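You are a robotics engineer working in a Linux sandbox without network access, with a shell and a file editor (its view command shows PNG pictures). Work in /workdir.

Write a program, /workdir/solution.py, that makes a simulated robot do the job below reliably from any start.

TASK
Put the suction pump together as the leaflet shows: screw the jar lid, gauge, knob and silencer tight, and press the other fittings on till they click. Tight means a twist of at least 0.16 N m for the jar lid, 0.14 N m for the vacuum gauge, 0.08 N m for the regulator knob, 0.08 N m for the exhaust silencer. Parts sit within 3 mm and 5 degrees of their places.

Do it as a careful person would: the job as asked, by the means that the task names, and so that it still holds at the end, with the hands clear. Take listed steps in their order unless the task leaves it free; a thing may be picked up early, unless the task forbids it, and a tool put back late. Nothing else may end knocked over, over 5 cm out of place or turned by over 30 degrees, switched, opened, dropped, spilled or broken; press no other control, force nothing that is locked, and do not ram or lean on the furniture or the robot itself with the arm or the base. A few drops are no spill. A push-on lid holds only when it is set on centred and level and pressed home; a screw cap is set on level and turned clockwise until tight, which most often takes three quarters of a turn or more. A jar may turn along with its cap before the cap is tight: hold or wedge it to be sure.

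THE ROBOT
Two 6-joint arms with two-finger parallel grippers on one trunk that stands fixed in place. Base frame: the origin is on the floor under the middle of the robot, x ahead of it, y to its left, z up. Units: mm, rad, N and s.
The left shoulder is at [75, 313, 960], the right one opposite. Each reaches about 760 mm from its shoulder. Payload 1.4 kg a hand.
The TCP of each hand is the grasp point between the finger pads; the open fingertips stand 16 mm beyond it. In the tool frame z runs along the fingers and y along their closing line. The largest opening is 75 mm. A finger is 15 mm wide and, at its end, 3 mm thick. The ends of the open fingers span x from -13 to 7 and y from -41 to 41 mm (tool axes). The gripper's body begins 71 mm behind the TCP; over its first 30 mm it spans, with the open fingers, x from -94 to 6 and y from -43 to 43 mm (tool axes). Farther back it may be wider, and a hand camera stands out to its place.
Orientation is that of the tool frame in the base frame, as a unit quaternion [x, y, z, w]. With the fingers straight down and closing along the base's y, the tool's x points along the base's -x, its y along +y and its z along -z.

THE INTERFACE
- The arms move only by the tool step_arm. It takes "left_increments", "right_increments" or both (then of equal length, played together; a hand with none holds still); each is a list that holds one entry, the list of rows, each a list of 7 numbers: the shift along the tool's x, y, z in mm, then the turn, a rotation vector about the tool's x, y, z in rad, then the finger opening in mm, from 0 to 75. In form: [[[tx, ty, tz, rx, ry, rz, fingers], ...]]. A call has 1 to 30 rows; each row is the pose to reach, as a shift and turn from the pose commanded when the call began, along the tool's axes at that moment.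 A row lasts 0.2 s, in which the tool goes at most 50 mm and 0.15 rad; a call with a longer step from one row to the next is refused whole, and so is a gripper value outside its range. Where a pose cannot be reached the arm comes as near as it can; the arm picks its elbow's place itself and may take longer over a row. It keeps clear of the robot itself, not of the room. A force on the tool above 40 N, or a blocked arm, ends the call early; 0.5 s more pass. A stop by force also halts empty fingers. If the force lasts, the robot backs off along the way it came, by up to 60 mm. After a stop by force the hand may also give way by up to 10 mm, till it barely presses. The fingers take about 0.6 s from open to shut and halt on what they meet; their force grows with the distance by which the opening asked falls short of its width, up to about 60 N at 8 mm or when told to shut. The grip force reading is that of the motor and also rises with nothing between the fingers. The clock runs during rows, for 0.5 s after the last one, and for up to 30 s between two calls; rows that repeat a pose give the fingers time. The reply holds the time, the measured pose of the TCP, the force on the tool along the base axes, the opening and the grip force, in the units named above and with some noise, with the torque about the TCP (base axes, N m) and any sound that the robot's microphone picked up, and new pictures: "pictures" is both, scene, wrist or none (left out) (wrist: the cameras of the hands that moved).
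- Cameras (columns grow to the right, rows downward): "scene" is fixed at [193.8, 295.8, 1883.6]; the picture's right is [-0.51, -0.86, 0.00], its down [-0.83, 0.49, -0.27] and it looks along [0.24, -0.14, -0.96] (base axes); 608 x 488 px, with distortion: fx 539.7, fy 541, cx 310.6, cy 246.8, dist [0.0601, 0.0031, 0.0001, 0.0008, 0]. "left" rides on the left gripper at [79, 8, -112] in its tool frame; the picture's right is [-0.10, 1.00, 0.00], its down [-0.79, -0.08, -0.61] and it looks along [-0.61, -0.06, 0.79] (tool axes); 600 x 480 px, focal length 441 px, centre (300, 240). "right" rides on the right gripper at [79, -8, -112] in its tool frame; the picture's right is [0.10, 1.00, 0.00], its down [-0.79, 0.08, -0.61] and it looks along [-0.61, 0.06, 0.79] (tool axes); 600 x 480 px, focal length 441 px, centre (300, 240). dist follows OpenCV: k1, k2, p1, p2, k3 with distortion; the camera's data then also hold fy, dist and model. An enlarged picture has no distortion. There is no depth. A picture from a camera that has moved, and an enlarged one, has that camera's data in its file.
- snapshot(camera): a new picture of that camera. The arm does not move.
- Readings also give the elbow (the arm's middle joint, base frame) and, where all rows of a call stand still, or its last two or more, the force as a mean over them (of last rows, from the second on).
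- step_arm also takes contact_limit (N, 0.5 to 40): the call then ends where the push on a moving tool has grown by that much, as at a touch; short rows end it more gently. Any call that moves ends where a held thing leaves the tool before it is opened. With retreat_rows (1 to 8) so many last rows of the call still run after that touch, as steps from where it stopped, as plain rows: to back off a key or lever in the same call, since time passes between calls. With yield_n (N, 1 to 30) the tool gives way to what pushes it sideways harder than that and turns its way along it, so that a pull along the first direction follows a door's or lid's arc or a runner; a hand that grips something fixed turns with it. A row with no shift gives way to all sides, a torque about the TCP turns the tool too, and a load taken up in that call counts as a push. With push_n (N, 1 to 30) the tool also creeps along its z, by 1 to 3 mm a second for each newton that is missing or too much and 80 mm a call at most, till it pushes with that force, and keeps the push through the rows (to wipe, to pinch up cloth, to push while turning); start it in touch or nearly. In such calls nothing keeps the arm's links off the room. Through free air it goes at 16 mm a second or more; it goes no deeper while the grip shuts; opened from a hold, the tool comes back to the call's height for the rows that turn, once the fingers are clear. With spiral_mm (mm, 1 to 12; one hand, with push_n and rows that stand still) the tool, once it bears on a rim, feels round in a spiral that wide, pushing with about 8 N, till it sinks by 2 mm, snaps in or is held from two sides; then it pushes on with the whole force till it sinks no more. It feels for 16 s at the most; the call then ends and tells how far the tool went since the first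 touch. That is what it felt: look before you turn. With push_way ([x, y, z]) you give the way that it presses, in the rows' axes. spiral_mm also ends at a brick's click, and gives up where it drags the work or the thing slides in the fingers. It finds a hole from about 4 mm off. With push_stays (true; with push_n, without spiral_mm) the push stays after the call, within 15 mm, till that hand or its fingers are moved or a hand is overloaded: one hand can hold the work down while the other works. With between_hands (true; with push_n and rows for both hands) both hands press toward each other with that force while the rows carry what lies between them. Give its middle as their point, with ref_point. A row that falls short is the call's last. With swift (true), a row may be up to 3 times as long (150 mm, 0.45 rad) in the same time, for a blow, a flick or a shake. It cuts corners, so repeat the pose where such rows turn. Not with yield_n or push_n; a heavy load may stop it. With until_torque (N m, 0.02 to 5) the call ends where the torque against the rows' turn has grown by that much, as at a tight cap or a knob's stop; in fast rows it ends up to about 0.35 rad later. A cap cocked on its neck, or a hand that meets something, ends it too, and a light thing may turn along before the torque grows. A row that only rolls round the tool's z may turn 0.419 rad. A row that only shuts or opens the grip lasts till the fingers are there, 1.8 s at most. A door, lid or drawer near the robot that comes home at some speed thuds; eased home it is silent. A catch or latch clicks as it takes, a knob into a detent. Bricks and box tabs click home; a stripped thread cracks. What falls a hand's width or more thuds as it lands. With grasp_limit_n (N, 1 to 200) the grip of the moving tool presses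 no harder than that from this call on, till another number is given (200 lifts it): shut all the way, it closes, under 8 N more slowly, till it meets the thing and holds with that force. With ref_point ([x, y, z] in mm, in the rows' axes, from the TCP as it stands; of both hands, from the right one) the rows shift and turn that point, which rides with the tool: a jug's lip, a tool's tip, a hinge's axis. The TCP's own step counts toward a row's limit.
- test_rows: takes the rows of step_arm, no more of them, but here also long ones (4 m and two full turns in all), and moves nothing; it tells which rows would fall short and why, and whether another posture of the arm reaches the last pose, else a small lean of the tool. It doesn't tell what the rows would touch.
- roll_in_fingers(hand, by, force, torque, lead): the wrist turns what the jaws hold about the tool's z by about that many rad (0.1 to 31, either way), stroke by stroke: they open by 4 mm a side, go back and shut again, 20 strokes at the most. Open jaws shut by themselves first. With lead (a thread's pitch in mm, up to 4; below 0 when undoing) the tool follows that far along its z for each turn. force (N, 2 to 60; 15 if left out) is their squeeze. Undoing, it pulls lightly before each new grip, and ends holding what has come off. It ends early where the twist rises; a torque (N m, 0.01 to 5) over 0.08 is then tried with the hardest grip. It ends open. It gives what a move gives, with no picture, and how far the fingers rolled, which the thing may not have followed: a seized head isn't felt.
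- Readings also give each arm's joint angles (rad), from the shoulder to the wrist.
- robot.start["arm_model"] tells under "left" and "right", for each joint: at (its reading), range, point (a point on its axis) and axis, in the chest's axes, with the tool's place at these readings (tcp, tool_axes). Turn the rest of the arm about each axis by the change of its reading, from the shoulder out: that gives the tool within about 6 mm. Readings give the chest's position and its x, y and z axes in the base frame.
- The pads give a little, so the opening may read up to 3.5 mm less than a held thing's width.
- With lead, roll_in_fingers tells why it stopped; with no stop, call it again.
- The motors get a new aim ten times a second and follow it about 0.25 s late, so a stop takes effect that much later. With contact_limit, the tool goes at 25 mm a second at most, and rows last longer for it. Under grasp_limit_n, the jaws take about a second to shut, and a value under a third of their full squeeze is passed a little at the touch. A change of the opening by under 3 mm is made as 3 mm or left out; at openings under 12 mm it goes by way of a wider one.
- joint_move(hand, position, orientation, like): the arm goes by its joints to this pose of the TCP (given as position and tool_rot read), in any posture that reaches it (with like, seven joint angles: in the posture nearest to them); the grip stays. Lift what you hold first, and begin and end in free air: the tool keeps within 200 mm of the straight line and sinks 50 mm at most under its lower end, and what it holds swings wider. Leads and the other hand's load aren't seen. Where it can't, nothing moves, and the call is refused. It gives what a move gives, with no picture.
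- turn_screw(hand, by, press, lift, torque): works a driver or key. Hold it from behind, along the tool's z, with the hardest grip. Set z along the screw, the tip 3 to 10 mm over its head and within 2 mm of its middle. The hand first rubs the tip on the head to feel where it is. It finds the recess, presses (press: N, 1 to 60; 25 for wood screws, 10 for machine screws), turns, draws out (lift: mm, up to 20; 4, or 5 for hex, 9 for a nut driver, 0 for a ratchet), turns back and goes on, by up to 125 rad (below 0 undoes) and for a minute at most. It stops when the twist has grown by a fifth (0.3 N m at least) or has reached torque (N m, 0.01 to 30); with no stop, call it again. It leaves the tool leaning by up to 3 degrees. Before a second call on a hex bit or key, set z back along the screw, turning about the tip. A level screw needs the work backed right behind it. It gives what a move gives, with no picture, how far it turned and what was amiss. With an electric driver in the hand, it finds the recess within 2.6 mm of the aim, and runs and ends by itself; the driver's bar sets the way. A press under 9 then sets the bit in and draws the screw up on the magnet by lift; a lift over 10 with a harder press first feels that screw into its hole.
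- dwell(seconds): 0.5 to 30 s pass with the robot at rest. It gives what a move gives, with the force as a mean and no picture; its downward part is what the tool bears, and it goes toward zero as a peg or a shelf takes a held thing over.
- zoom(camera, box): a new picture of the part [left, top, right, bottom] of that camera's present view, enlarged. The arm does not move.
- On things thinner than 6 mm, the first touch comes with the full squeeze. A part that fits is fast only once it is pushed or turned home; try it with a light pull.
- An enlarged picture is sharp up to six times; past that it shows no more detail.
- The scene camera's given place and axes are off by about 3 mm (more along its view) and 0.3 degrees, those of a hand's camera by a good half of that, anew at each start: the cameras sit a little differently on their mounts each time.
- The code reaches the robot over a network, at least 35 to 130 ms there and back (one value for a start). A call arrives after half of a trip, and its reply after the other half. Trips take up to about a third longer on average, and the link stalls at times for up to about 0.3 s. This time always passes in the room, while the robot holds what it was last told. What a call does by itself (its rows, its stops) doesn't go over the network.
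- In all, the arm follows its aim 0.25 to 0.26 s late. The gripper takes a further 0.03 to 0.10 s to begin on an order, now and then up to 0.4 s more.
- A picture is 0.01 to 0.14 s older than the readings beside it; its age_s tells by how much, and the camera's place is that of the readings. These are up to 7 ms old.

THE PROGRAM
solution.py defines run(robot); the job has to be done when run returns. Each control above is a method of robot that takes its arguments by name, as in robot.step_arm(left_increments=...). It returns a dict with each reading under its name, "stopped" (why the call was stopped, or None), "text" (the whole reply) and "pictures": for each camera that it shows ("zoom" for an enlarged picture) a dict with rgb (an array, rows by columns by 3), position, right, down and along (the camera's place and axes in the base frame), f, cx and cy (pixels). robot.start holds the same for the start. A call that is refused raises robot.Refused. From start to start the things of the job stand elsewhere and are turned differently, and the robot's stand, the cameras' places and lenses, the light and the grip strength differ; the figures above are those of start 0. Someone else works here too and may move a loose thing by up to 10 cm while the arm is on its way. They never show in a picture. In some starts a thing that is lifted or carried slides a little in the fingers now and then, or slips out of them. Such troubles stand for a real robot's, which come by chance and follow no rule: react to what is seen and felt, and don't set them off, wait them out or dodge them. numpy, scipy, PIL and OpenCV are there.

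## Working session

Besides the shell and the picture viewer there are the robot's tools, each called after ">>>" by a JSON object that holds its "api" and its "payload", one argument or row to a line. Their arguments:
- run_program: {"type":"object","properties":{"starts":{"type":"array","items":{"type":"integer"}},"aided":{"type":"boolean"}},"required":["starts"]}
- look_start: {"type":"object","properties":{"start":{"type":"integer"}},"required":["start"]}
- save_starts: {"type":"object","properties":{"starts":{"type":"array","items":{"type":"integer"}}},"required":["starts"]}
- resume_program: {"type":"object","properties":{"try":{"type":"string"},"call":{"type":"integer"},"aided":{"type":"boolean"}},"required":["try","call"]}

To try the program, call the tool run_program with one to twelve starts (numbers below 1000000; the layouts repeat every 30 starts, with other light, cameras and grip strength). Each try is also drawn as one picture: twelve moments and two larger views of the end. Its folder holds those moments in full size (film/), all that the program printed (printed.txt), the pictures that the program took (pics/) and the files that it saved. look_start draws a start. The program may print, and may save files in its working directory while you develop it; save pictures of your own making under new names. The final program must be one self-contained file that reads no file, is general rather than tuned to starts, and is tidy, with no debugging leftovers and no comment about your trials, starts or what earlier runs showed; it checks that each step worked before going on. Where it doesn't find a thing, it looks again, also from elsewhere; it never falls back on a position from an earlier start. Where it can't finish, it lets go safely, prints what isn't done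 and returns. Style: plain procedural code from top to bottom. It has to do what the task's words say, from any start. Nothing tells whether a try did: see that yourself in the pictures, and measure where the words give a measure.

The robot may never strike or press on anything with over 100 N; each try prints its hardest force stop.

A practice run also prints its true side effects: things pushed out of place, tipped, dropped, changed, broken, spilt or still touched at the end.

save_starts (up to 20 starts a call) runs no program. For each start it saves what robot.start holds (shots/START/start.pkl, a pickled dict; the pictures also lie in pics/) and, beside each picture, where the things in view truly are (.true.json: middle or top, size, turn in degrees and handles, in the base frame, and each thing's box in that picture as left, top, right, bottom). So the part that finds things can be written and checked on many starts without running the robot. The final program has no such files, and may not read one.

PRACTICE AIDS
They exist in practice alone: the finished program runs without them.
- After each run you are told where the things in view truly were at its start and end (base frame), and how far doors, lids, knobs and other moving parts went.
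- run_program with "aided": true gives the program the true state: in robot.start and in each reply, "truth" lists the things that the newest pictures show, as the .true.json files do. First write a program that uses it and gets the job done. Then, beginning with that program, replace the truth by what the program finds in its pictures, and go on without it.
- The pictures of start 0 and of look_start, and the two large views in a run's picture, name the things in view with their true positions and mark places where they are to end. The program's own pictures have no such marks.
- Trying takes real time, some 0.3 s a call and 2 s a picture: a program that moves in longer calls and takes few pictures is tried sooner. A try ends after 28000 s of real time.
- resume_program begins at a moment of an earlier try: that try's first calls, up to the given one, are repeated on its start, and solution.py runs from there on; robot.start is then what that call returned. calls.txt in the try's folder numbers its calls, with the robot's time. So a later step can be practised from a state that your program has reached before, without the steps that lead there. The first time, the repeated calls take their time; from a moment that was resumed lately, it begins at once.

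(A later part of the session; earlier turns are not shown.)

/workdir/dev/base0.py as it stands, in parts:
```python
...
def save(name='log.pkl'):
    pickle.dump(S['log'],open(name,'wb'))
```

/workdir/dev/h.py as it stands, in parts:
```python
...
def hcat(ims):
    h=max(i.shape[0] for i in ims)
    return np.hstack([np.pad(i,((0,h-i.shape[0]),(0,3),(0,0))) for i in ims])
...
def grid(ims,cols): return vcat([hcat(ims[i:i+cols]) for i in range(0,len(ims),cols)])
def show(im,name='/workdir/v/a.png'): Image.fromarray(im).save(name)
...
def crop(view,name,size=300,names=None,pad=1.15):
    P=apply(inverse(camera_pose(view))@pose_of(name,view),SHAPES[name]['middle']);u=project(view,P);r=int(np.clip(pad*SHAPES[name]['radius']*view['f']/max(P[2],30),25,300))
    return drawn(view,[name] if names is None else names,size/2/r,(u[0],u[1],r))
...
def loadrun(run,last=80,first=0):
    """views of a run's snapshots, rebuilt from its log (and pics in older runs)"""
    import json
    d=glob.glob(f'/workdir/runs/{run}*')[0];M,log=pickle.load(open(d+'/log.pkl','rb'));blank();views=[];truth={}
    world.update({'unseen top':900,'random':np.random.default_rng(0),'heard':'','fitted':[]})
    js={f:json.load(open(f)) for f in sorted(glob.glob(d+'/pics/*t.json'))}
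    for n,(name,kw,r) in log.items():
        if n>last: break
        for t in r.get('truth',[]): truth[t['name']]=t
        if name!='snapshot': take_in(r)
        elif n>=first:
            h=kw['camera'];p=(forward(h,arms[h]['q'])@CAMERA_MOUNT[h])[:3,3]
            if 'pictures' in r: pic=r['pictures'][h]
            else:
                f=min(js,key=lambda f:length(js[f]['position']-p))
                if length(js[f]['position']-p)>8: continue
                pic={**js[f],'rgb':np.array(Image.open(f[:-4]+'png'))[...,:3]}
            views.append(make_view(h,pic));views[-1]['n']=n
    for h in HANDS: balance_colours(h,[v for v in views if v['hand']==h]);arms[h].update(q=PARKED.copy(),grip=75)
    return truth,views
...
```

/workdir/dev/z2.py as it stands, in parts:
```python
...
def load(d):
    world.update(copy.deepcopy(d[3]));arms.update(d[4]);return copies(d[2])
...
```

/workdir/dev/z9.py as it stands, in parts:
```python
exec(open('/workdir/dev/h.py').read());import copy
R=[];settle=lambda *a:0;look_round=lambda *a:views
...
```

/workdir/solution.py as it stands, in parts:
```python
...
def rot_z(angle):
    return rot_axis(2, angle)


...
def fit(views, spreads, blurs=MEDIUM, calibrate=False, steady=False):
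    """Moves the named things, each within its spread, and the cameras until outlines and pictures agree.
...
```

View /workdir/v/a.png

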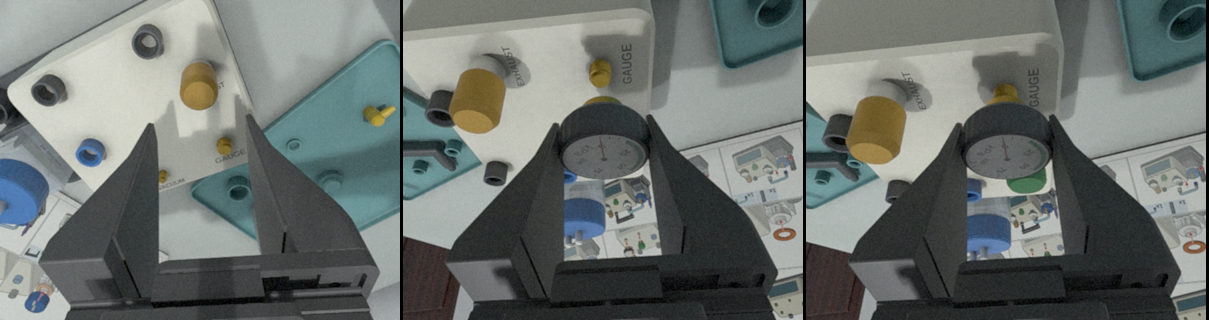

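>>> {"api": "run_program", "payload": {
  "starts": [349,351,352,354,357,360,362,363,366,368]
}}

```text
start 349: the program ran to its end; ended at 1991 s after 984 calls; force stops 0; side effects: none; picture: runs/064_start349/film.png
truly, at the start (base frame, mm): pump unit middle [445.0, 160.0, 799.0], turned -83.0 degrees; collection jar middle [486.0, 523.0, 794.0], turned 106.0 degrees; float cage middle [602.0, 365.0, 764.0], turned 37.0 degrees; float ball middle [384.0, 365.0, 753.0], turned -90.0 degrees; jar gasket middle [383.0, 450.0, 756.0], turned -90.0 degrees; wand holster middle [589.0, 489.0, 783.0], turned 105.0 degrees; suction wand middle [480.0, -253.0, 813.0], turned -97.0 degrees; jar lid middle [378.0, 530.0, 764.0], turned -90.0 degrees; patient elbow middle [287.0, 390.0, 757.0], turned -90.0 degrees; bacteria filter middle [445.0, -66.0, 767.0], turned -6.0 degrees; link pipe middle [302.0, -132.0, 752.0], turned 123.0 degrees; vacuum gauge middle [283.0, -231.0, 759.0], turned 162.0 degrees; regulator knob middle [382.0, -267.0, 758.0], turned -157.0 degrees; exhaust silencer middle [490.0, -215.0, 756.0], turned 43.0 degrees; carrying handle middle [496.0, -124.0, 777.0], turned -97.0 degrees; fittings tray middle [391.0, -156.0, 762.0], turned -97.0 degrees
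truly, at the end (base frame, mm): pump unit middle [445.0, 160.0, 799.0], turned -83.0 degrees; collection jar middle [434.0, 248.0, 810.0], turned 97.0 degrees; wand holster middle [485.0, 278.0, 802.0], turned 6.0 degrees; suction wand middle [484.0, 278.0, 833.0], turned -88.0 degrees; jar lid middle [434.0, 248.0, 870.0], turned 52.0 degrees; patient elbow middle [455.0, 232.0, 889.0], turned 53.0 degrees; bacteria filter middle [444.0, 165.0, 867.0], turned 8.0 degrees; link pipe middle [439.0, 206.0, 900.0], turned -83.0 degrees; vacuum gauge middle [415.0, 54.0, 858.0], turned 178.0 degrees; regulator knob middle [399.0, 116.0, 857.0], turned -86.0 degrees; exhaust silencer middle [481.0, 56.0, 863.0], turned -50.0 degrees; carrying handle middle [510.0, 122.0, 877.0], turned -83.0 degrees; jar tray middle [388.0, 449.0, 752.0], turned -90.0 degrees
silencer: the fingers closed to 0 mm, which isn't its width
silencer: the silencer doesn't show where it was
knob: the knob doesn't show where it was
gauge: the gauge doesn't show where it was
The right arm keeps its last command: it found no way there; nothing moved
gauge: the right arm didn't get where it was sent
filter: the filter doesn't show where it was
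pipe: the pipe doesn't show where it was
wand: the wand doesn't show where it was
wand: it has shifted
wand: it isn't on its seat
handle: it has shifted
handle: the fingers closed to 19 mm, which isn't its width
handle: the fingers closed to 20 mm, which isn't its width
handle: the fingers closed to 19 mm, which isn't its width
handle: the fingers closed to 21 mm, which isn't its width
handle: the fingers closed to 20 mm, which isn't its width
handle: it doesn't go in
The pump is assembled.

start 351: the program ran to its end; ended at 1467 s after 718 calls; force stops 0; side effects: none; picture: runs/064_start351/film.png
truly, at the start (base frame, mm): pump unit middle [530.0, 6.0, 799.0], turned 94.0 degrees; collection jar middle [589.0, 367.0, 794.0], turned 114.0 degrees; float cage middle [696.0, 248.0, 764.0], turned -23.0 degrees; float ball middle [498.0, 215.0, 753.0], turned -90.0 degrees; jar gasket middle [498.0, 300.0, 756.0], turned -90.0 degrees; wand holster middle [675.0, 166.0, 783.0], turned -24.0 degrees; suction wand middle [603.0, -385.0, 813.0], turned -90.0 degrees; jar lid middle [493.0, 380.0, 764.0], turned -90.0 degrees; patient elbow middle [402.0, 240.0, 757.0], turned -90.0 degrees; bacteria filter middle [469.0, -212.0, 763.0], turned -17.0 degrees; link pipe middle [358.0, -256.0, 766.0], turned 129.0 degrees; vacuum gauge middle [531.0, -304.0, 759.0], turned -70.0 degrees; regulator knob middle [541.0, -416.0, 758.0], turned -34.0 degrees; exhaust silencer middle [473.0, -311.0, 757.0], turned 25.0 degrees; carrying handle middle [596.0, -204.0, 775.0], turned -107.0 degrees; jar tray middle [503.0, 300.0, 752.0], turned -90.0 degrees
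truly, at the end (base frame, mm): pump unit middle [529.0, 7.0, 799.0], turned 95.0 degrees; collection jar middle [537.0, -81.0, 810.0], turned 95.0 degrees; wand holster middle [486.0, -110.0, 802.0], turned -22.0 degrees; suction wand middle [485.0, -110.0, 833.0], turned -56.0 degrees; jar lid middle [537.0, -81.0, 870.0], turned 21.0 degrees; patient elbow middle [546.0, -106.0, 889.0], turned 19.0 degrees; bacteria filter middle [529.0, 2.0, 867.0], turned -41.0 degrees; link pipe middle [533.0, -39.0, 900.0], turned 96.0 degrees; vacuum gauge middle [562.0, 112.0, 858.0], turned -35.0 degrees; regulator knob middle [575.0, 49.0, 857.0], turned 2.0 degrees; exhaust silencer middle [495.0, 112.0, 863.0], turned -26.0 degrees; carrying handle middle [465.0, 46.0, 877.0], turned -85.0 degrees; fittings tray middle [503.0, -298.0, 762.0], turned -91.0 degrees
The pump is assembled.

start 352: the program ran to its end; ended at 1490 s after 688 calls; force stops 0; side effects: none; picture: runs/064_start352/film.png
truly, at the start (base frame, mm): pump unit middle [439.0, 79.0, 799.0], turned -22.0 degrees; collection jar middle [469.0, 453.0, 794.0], turned -83.0 degrees; float cage middle [528.0, 330.0, 768.0], turned -57.0 degrees; float ball middle [398.0, 315.0, 753.0], turned -90.0 degrees; jar gasket middle [398.0, 400.0, 756.0], turned -90.0 degrees; wand holster middle [578.0, 459.0, 783.0], turned 134.0 degrees; suction wand middle [520.0, -282.0, 813.0], turned -83.0 degrees; jar lid middle [393.0, 480.0, 764.0], turned -90.0 degrees; patient elbow middle [302.0, 340.0, 757.0], turned -90.0 degrees; bacteria filter middle [452.0, -154.0, 767.0], turned 76.0 degrees; link pipe middle [335.0, -312.0, 752.0], turned -164.0 degrees; vacuum gauge middle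 [458.0, -295.0, 759.0], turned 80.0 degrees; regulator knob middle [335.0, -270.0, 758.0], turned -88.0 degrees; exhaust silencer middle [350.0, -207.0, 757.0], turned -129.0 degrees; carrying handle middle [549.0, -229.0, 775.0], turned 21.0 degrees; jar tray middle [403.0, 400.0, 752.0], turned -90.0 degrees
truly, at the end (base frame, mm): pump unit middle [439.0, 79.0, 799.0], turned -22.0 degrees; collection jar middle [357.0, 112.0, 810.0], turned -112.0 degrees; float cage middle [357.0, 112.0, 848.0], turned -90.0 degrees; wand holster middle [355.0, 172.0, 802.0], turned 37.0 degrees; suction wand middle [355.0, 172.0, 833.0], turned -53.0 degrees; jar lid middle [357.0, 112.0, 870.0], turned 23.0 degrees; patient elbow middle [367.0, 88.0, 889.0], turned 22.0 degrees; bacteria filter middle [434.0, 81.0, 867.0], turned 129.0 degrees; link pipe middle [396.0, 96.0, 900.0], turned -23.0 degrees; vacuum gauge middle [517.0, 1.0, 858.0], turned 104.0 degrees; regulator knob middle [455.0, 18.0, 857.0], turned -18.0 degrees; exhaust silencer middle [548.0, 60.0, 863.0], turned -17.0 degrees; carrying handle middle [503.0, 117.0, 877.0], turned 158.0 degrees; jar tray middle [402.0, 399.0, 752.0], turned -90.0 degrees; fittings tray middle [410.0, -209.0, 762.0], turned -83.0 degrees
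jar: the jar doesn't show where it was
pipe: the pipe doesn't show where it was
handle: the fingers closed to 30 mm, which isn't its width
The pump is assembled.

start 354: the program ran to its end; ended at 1412 s after 660 calls; force stops 0; side effects: none; picture: runs/064_start354/film.png
truly, at the start (base frame, mm): pump unit middle [457.0, 151.0, 799.0], turned 89.0 degrees; collection jar middle [534.0, 518.0, 794.0], turned -89.0 degrees; float cage middle [628.0, 361.0, 764.0], turned -39.0 degrees; float ball middle [443.0, 351.0, 753.0], turned -89.0 degrees; jar gasket middle [441.0, 436.0, 756.0], turned -89.0 degrees; wand holster middle [624.0, 568.0, 783.0], turned -126.0 degrees; suction wand middle [533.0, -251.0, 813.0], turned -94.0 degrees; jar lid middle [434.0, 515.0, 764.0], turned -89.0 degrees; patient elbow middle [346.0, 373.0, 757.0], turned -89.0 degrees; bacteria filter middle [399.0, -62.0, 767.0], turned 32.0 degrees; link pipe middle [349.0, -135.0, 752.0], turned -24.0 degrees; vacuum gauge middle [461.0, -225.0, 759.0], turned 156.0 degrees; regulator knob middle [533.0, -187.0, 758.0], turned -128.0 degrees; exhaust silencer middle [309.0, -239.0, 757.0], turned -88.0 degrees; carrying handle middle [584.0, -99.0, 775.0], turned -53.0 degrees; jar tray middle [446.0, 436.0, 752.0], turned -89.0 degrees
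truly, at the end (base frame, mm): pump unit middle [457.0, 151.0, 799.0], turned 89.0 degrees; collection jar middle [455.0, 63.0, 810.0], turned -91.0 degrees; wand holster middle [400.0, 40.0, 802.0], turned -158.0 degrees; suction wand middle [400.0, 40.0, 833.0], turned -31.0 degrees; jar lid middle [455.0, 63.0, 870.0], turned 28.0 degrees; patient elbow middle [467.0, 40.0, 889.0], turned 28.0 degrees; bacteria filter middle [457.0, 146.0, 867.0], turned 61.0 degrees; link pipe middle [456.0, 105.0, 900.0], turned 89.0 degrees; vacuum gauge middle [501.0, 252.0, 858.0], turned -161.0 degrees; regulator knob middle [508.0, 188.0, 857.0], turned -75.0 degrees; exhaust silencer middle [435.0, 259.0, 863.0], turned -164.0 degrees; carrying handle middle [398.0, 197.0, 877.0], turned -91.0 degrees; jar tray middle [445.0, 434.0, 752.0], turned -89.0 degrees
wand: it isn't on its seat
The pump is assembled.

start 357: the program ran to its end; ended at 1248 s after 611 calls; force stops 0; side effects: none; picture: runs/064_start357/film.png
truly, at the start (base frame, mm): pump unit middle [423.0, 160.0, 799.0], turned -151.0 degrees; collection jar middle [478.0, 535.0, 794.0], turned -95.0 degrees; float cage middle [583.0, 336.0, 764.0], turned 165.0 degrees; float ball middle [370.0, 378.0, 753.0], turned -95.0 degrees; jar gasket middle [377.0, 463.0, 756.0], turned -95.0 degrees; wand holster middle [647.0, 492.0, 783.0], turned 62.0 degrees; suction wand middle [520.0, -231.0, 813.0], turned -81.0 degrees; jar lid middle [379.0, 543.0, 764.0], turned -95.0 degrees; patient elbow middle [276.0, 411.0, 757.0], turned -95.0 degrees; bacteria filter middle [385.0, -120.0, 767.0], turned 123.0 degrees; link pipe middle [306.0, -150.0, 768.0], turned -81.0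 degrees; vacuum gauge middle [403.0, -190.0, 759.0], turned -104.0 degrees; regulator knob middle [392.0, -260.0, 758.0], turned -90.0 degrees; exhaust silencer middle [294.0, -222.0, 757.0], turned 36.0 degrees; carrying handle middle [535.0, -92.0, 775.0], turned -152.0 degrees; fittings tray middle [409.0, -163.0, 762.0], turned -81.0 degrees
truly, at the end (base frame, mm): pump unit middle [423.0, 160.0, 799.0], turned -151.0 degrees; collection jar middle [500.0, 203.0, 810.0], turned -62.0 degrees; wand holster middle [547.0, 168.0, 802.0], turned 121.0 degrees; suction wand middle [547.0, 168.0, 833.0], turned -37.0 degrees; jar lid middle [500.0, 203.0, 870.0], turned 28.0 degrees; patient elbow middle [512.0, 180.0, 889.0], turned 28.0 degrees; link pipe middle [464.0, 182.0, 900.0], turned -151.0 degrees; carrying handle middle [413.0, 85.0, 877.0], turned -151.0 degrees
jar: the jar doesn't show where it was
The pump is assembled.

start 360: the program ran to its end; ended at 1358 s after 638 calls; force stops 0; side effects: none; picture: runs/064_start360/film.png
truly, at the start (base frame, mm): pump unit middle [487.0, 197.0, 799.0], turned 84.0 degrees; collection jar middle [541.0, 573.0, 794.0], turned -91.0 degrees; float cage middle [619.0, 381.0, 764.0], turned 95.0 degrees; float ball middle [444.0, 409.0, 753.0], turned -91.0 degrees; jar gasket middle [445.0, 494.0, 756.0], turned -91.0 degrees; wand holster middle [625.0, 528.0, 783.0], turned -80.0 degrees; suction wand middle [534.0, -198.0, 813.0], turned -90.0 degrees; jar lid middle [441.0, 574.0, 764.0], turned -91.0 degrees; patient elbow middle [348.0, 435.0, 757.0], turned -91.0 degrees; bacteria filter middle [440.0, -27.0, 768.0], turned -90.0 degrees; link pipe middle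 [335.0, -83.0, 768.0], turned -90.0 degrees; vacuum gauge middle [431.0, -126.0, 759.0], turned -71.0 degrees; regulator knob middle [408.0, -216.0, 758.0], turned 30.0 degrees; exhaust silencer middle [373.0, -70.0, 756.0], turned -84.0 degrees; carrying handle middle [570.0, -99.0, 775.0], turned 161.0 degrees; jar tray middle [450.0, 494.0, 752.0], turned -91.0 degrees
truly, at the end (base frame, mm): pump unit middle [433.0, 193.0, 799.0], turned 83.0 degrees; collection jar middle [422.0, 105.0, 810.0], turned -97.0 degrees; wand holster middle [366.0, 88.0, 802.0], turned -103.0 degrees; suction wand middle [366.0, 88.0, 833.0], turned -49.0 degrees; jar lid middle [422.0, 105.0, 870.0], turned 38.0 degrees; patient elbow middle [438.0, 84.0, 889.0], turned 39.0 degrees; bacteria filter middle [432.0, 188.0, 867.0], turned -68.0 degrees; link pipe middle [427.0, 147.0, 900.0], turned 83.0 degrees; vacuum gauge middle [487.0, 289.0, 858.0], turned -33.0 degrees; regulator knob middle [487.0, 224.0, 857.0], turned 71.0 degrees; exhaust silencer middle [422.0, 303.0, 863.0], turned -18.0 degrees; carrying handle middle [379.0, 245.0, 877.0], turned -97.0 degrees; jar tray middle [450.0, 493.0, 752.0], turned -91.0 degrees
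The pump is assembled.

start 362: the program ran to its end; ended at 1349 s after 628 calls; force stops 0; side effects: none; picture: runs/064_start362/film.png
truly, at the start (base frame, mm): pump unit middle [493.0, -3.0, 799.0], turned -87.0 degrees; collection jar middle [477.0, 376.0, 794.0], turned -99.0 degrees; float cage middle [591.0, 189.0, 764.0], turned 2.0 degrees; float ball middle [393.0, 211.0, 753.0], turned -89.0 degrees; jar gasket middle [391.0, 296.0, 756.0], turned -89.0 degrees; wand holster middle [572.0, 285.0, 783.0], turned 10.0 degrees; suction wand middle [486.0, -383.0, 813.0], turned -92.0 degrees; jar lid middle [384.0, 376.0, 764.0], turned -89.0 degrees; patient elbow middle [296.0, 234.0, 757.0], turned -89.0 degrees; bacteria filter middle [509.0, -324.0, 763.0], turned 48.0 degrees; link pipe middle [302.0, -277.0, 752.0], turned 170.0 degrees; vacuum gauge middle [394.0, -295.0, 759.0], turned -92.0 degrees; regulator knob middle [434.0, -369.0, 758.0], turned 99.0 degrees; exhaust silencer middle [379.0, -237.0, 757.0], turned 94.0 degrees; carrying handle middle [453.0, -278.0, 752.0], turned -86.0 degrees; jar tray middle [396.0, 297.0, 752.0], turned -89.0 degrees
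truly, at the end (base frame, mm): pump unit middle [493.0, -3.0, 799.0], turned -87.0 degrees; exhaust silencer middle [523.0, -110.0, 863.0], turned 40.0 degrees; carrying handle middle [556.0, -45.0, 877.0], turned 93.0 degrees; jar tray middle [395.0, 297.0, 752.0], turned -89.0 degrees; fittings tray middle [388.0, -295.0, 762.0], turned -92.0 degrees
The pump is assembled.

start 363: the program ran to its end; ended at 1589 s after 782 calls; force stops 0; side effects: none; picture: runs/064_start363/film.png
truly, at the start (base frame, mm): pump unit middle [512.0, 153.0, 799.0], turned -150.0 degrees; collection jar middle [519.0, 437.0, 794.0], turned -99.0 degrees; float cage middle [641.0, 378.0, 764.0], turned 146.0 degrees; float ball middle [441.0, 360.0, 753.0], turned -87.0 degrees; jar gasket middle [436.0, 445.0, 756.0], turned -87.0 degrees; wand holster middle [624.0, 527.0, 783.0], turned 62.0 degrees; suction wand middle [584.0, -229.0, 813.0], turned -87.0 degrees; jar lid middle [426.0, 524.0, 764.0], turned -87.0 degrees; patient elbow middle [343.0, 379.0, 757.0], turned -87.0 degrees; bacteria filter middle [576.0, -104.0, 767.0], turned -139.0 degrees; link pipe middle [391.0, -260.0, 752.0], turned 2.0 degrees; vacuum gauge middle [483.0, -135.0, 759.0], turned -123.0 degrees; regulator knob middle [348.0, -207.0, 758.0], turned 94.0 degrees; exhaust silencer middle [419.0, -73.0, 756.0], turned 55.0 degrees; carrying handle middle [507.0, -228.0, 752.0], turned 166.0 degrees; jar tray middle [441.0, 445.0, 752.0], turned -87.0 degrees
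truly, at the end (base frame, mm): pump unit middle [476.0, 156.0, 799.0], turned -142.0 degrees; collection jar middle [545.0, 211.0, 810.0], turned -51.0 degrees; wand holster middle [597.0, 183.0, 802.0], turned -21.0 degrees; suction wand middle [597.0, 182.0, 833.0], turned -4.0 degrees; jar lid middle [545.0, 211.0, 870.0], turned 53.0 degrees; patient elbow middle [565.0, 195.0, 889.0], turned 50.0 degrees; bacteria filter middle [480.0, 159.0, 867.0], turned -70.0 degrees; link pipe middle [512.0, 184.0, 900.0], turned -142.0 degrees; vacuum gauge middle [370.0, 125.0, 858.0], turned -85.0 degrees; regulator knob middle [415.0, 171.0, 857.0], turned 132.0 degrees; exhaust silencer middle [406.0, 70.0, 863.0], turned 54.0 degrees; carrying handle middle [478.0, 81.0, 877.0], turned 39.0 degrees; jar tray middle [440.0, 444.0, 752.0], turned -87.0 degrees
jar: it isn't on its seat
The pump is assembled.

start 366: the program ran to its end; ended at 1379 s after 681 calls; force stops 0; side effects: none; picture: runs/064_start366/film.png
truly, at the start (base frame, mm): pump unit middle [484.0, 79.0, 799.0], turned 173.0 degrees; collection jar middle [596.0, 481.0, 794.0], turned -90.0 degrees; float cage middle [671.0, 360.0, 764.0], turned -154.0 degrees; jar gasket middle [501.0, 401.0, 756.0], turned -90.0 degrees; wand holster middle [689.0, 282.0, 783.0], turned -169.0 degrees; suction wand middle [601.0, -289.0, 813.0], turned -84.0 degrees; jar lid middle [496.0, 481.0, 764.0], turned -90.0 degrees; patient elbow middle [404.0, 342.0, 757.0], turned -90.0 degrees; bacteria filter middle [492.0, -283.0, 767.0], turned -43.0 degrees; link pipe middle [408.0, -236.0, 752.0], turned 3.0 degrees; vacuum gauge middle [506.0, -184.0, 759.0], turned -171.0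 degrees; regulator knob middle [427.0, -153.0, 758.0], turned 97.0 degrees; exhaust silencer middle [559.0, -314.0, 756.0], turned -33.0 degrees; carrying handle middle [601.0, -124.0, 775.0], turned 21.0 degrees; jar tray middle [506.0, 401.0, 752.0], turned -90.0 degrees; fittings tray middle [492.0, -215.0, 762.0], turned -84.0 degrees
truly, at the end (base frame, mm): pump unit middle [484.0, 79.0, 799.0], turned 173.0 degrees; collection jar middle [572.0, 68.0, 810.0], turned -96.0 degrees; float cage middle [571.0, 68.0, 848.0], turned 174.0 degrees; wand holster middle [588.0, 11.0, 802.0], turned -145.0 degrees; suction wand middle [589.0, 11.0, 833.0], turned -58.0 degrees; jar lid middle [572.0, 68.0, 870.0], turned 55.0 degrees; patient elbow middle [593.0, 52.0, 889.0], turned 54.0 degrees; bacteria filter middle [489.0, 78.0, 867.0], turned 27.0 degrees; link pipe middle [530.0, 73.0, 900.0], turned 173.0 degrees; regulator knob middle [453.0, 133.0, 857.0], turned 121.0 degrees; carrying handle middle [432.0, 25.0, 877.0], turned -7.0 degrees; jar tray middle [511.0, 406.0, 752.0], turned -91.0 degrees
elbow: the fingers closed to 0 mm, which isn't its width
elbow: it has shifted
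The pump is assembled.

start 368: the program ran to its end; ended at 1216 s after 588 calls; force stops 0; side effects: none; picture: runs/064_start368/film.png
truly, at the start (base frame, mm): pump unit middle [404.0, 152.0, 799.0], turned 36.0 degrees; collection jar middle [421.0, 553.0, 794.0], turned -93.0 degrees; float cage middle [445.0, 405.0, 768.0], turned 74.0 degrees; float ball middle [316.0, 393.0, 753.0], turned -93.0 degrees; jar gasket middle [321.0, 478.0, 756.0], turned -93.0 degrees; wand holster middle [530.0, 361.0, 783.0], turned -147.0 degrees; suction wand middle [457.0, -238.0, 813.0], turned -90.0 degrees; jar lid middle [321.0, 558.0, 764.0], turned -93.0 degrees; bacteria filter middle [310.0, -78.0, 767.0], turned 84.0 degrees; link pipe middle [368.0, -270.0, 766.0], turned 59.0 degrees; vacuum gauge middle [412.0, -62.0, 759.0], turned 12.0 degrees; regulator knob middle [417.0, -172.0, 758.0], turned -34.0 degrees; exhaust silencer middle [276.0, -161.0, 756.0], turned 12.0 degrees; carrying handle middle [502.0, -126.0, 775.0], turned -45.0 degrees; jar tray middle [326.0, 478.0, 752.0], turned -93.0 degrees; fittings tray middle [357.0, -153.0, 762.0], turned -90.0 degrees
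truly, at the end (base frame, mm): pump unit middle [404.0, 152.0, 799.0], turned 37.0 degrees; collection jar middle [333.0, 99.0, 810.0], turned -143.0 degrees; float cage middle [333.0, 99.0, 848.0], turned 22.0 degrees; wand holster middle [282.0, 128.0, 802.0], turned 175.0 degrees; suction wand middle [281.0, 128.0, 833.0], turned -41.0 degrees; jar lid middle [333.0, 99.0, 870.0], turned 6.0 degrees; patient elbow middle [336.0, 73.0, 889.0], turned 6.0 degrees; bacteria filter middle [400.0, 149.0, 867.0], turned 121.0 degrees; link pipe middle [367.0, 124.0, 900.0], turned 37.0 degrees; vacuum gauge middle [511.0, 178.0, 858.0], turned 49.0 degrees; regulator knob middle [464.0, 134.0, 857.0], turned 4.0 degrees; exhaust silencer middle [476.0, 235.0, 863.0], turned 84.0 degrees; carrying handle middle [404.0, 227.0, 877.0], turned 37.0 degrees; jar tray middle [325.0, 478.0, 752.0], turned -93.0 degrees
wand: it isn't on its seat
The pump is assembled.
```

```bash
cd /workdir
python - <<'EOF'
exec(open('/workdir/dev/h.py').read());import json
ims=[]
G,S,E=(102,-42,120),(108,24,125),(-100,20,130)
for d,pp,yaw,pts in (('063_start345',(426,141),159,[G]),('064_start357',(423,160),-151,[G,S]),('064_start366',(484,79),173,[G,S]),('064_start362',(493,-3),-87,[G,E,(-5,0,135)])):
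  for p in pts:
    P=rot_z(np.radians(yaw))@p+(*pp,740);last=None
    for f in sorted(glob.glob(f'runs/{d}/pics/*t.json'),key=lambda f:int(f.split('/')[-1].split('_')[0])):
        j=json.load(open(f));c=(P-j['position'])@np.array([j['right'],j['down'],j['along']]).T;uv=c[:2]/c[2]*j['f']+(300,240)
        if c[2]>0 and (uv>70).all() and (uv<(530,210)).all(): last=f
    im=(255*(np.array(Image.open(last[:-4]+'png').convert('RGB').crop((0,0,600,340)).resize((330,187)))/255)**.7).astype(np.uint8);cv2.putText(im,d[-3:]+' #'+last.split('/')[-1][:3],(5,16),0,.5,(255,0,0),2);ims.append(im)
show(grid(ims,4))
Image.open('runs/064_start349/film.png').crop((0,0,1280,600)).save('v/b.png')
EOF
```

```text
(no output)
```

View /workdir/v/a.png

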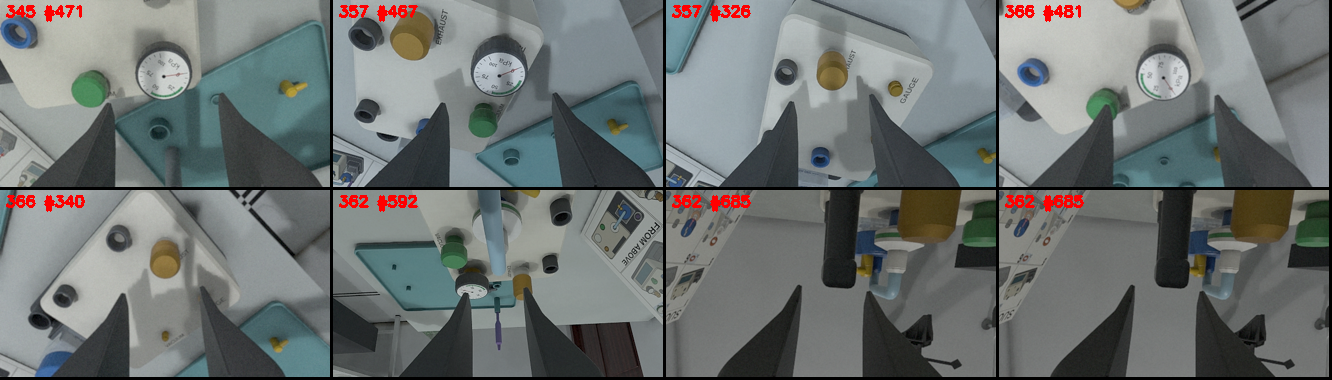

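View /workdir/v/b.png

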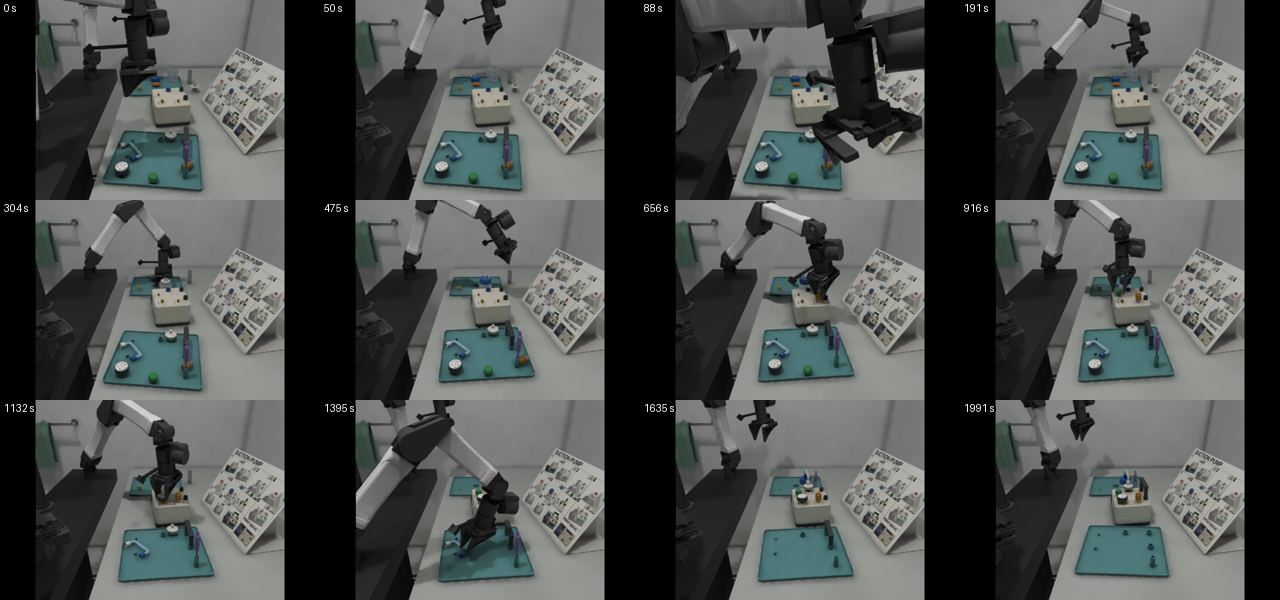

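```bash
cd /workdir && python - <<'EOF'
exec(open('/workdir/dev/h.py').read());import json
ims=[]
for d,pp,yaw,p,k in (('064_start362',(493,-3),-87,(-112,54,130),slice(-8,-4)),('064_start357',(423,160),-151,(-5,0,125),slice(-1,None))):
    P=rot_z(np.radians(yaw))@p+(*pp,740);fs=[]
    for f in sorted(glob.glob(f'runs/{d}/pics/*t.json')):
        j=json.load(open(f));c=(P-j['position'])@np.array([j['right'],j['down'],j['along']]).T;uv=c[:2]/c[2]*j['f']+(300,240)
        if c[2]>0 and (uv>40).all() and (uv<(560,260)).all(): fs.append(f)
    ims+=[(255*(np.array(Image.open(f[:-4]+'png').convert('RGB').crop((0,0,600,340)).resize((300,170)))/255)**.7).astype(np.uint8) for f in fs[k]]
show(hcat(ims))
EOF
cmp solution.py final_063.py && cmp solution.py runs/064_start368/solution.py && echo same; grep -nE "open\(|pickle|truth|exec\(|imwrite|\.save" solution.py; rm -rf __pycache__; head -20 solution.py
```

```text
same
"""Assembles the suction pump with two arms, guided by models fitted to the pictures.

Poses are 4 x 4 matrices in the base frame; lengths are in mm and angles in rad.
"""
from itertools import combinations, product

import cv2
import numpy as np
from scipy.ndimage import gaussian_filter
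from scipy.optimize import minimize
from scipy.spatial.transform import Rotation

# ---------------------------------------------------------------- poses and arm kinematics

HANDS = ("left", "right")
SIDE = {"left": 1, "right": -1}
OTHER = {"left": "right", "right": "left"}
JOINT_LOW = np.array([-2.583, -1.536, 0.035, -1.536, 0.035, -2.059])
JOINT_HIGH = np.array([3.019, 2.059, 3.054, 1.536, 3.107, 2.059])
WRIST_TO_TCP = np.array([44.0, 0.0, 166.3])
```

View /workdir/v/a.png

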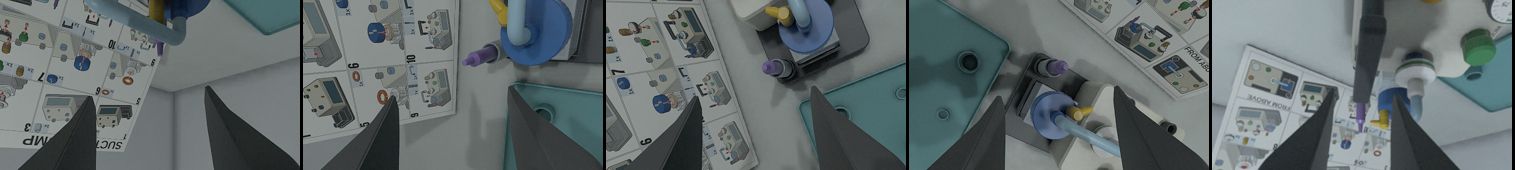

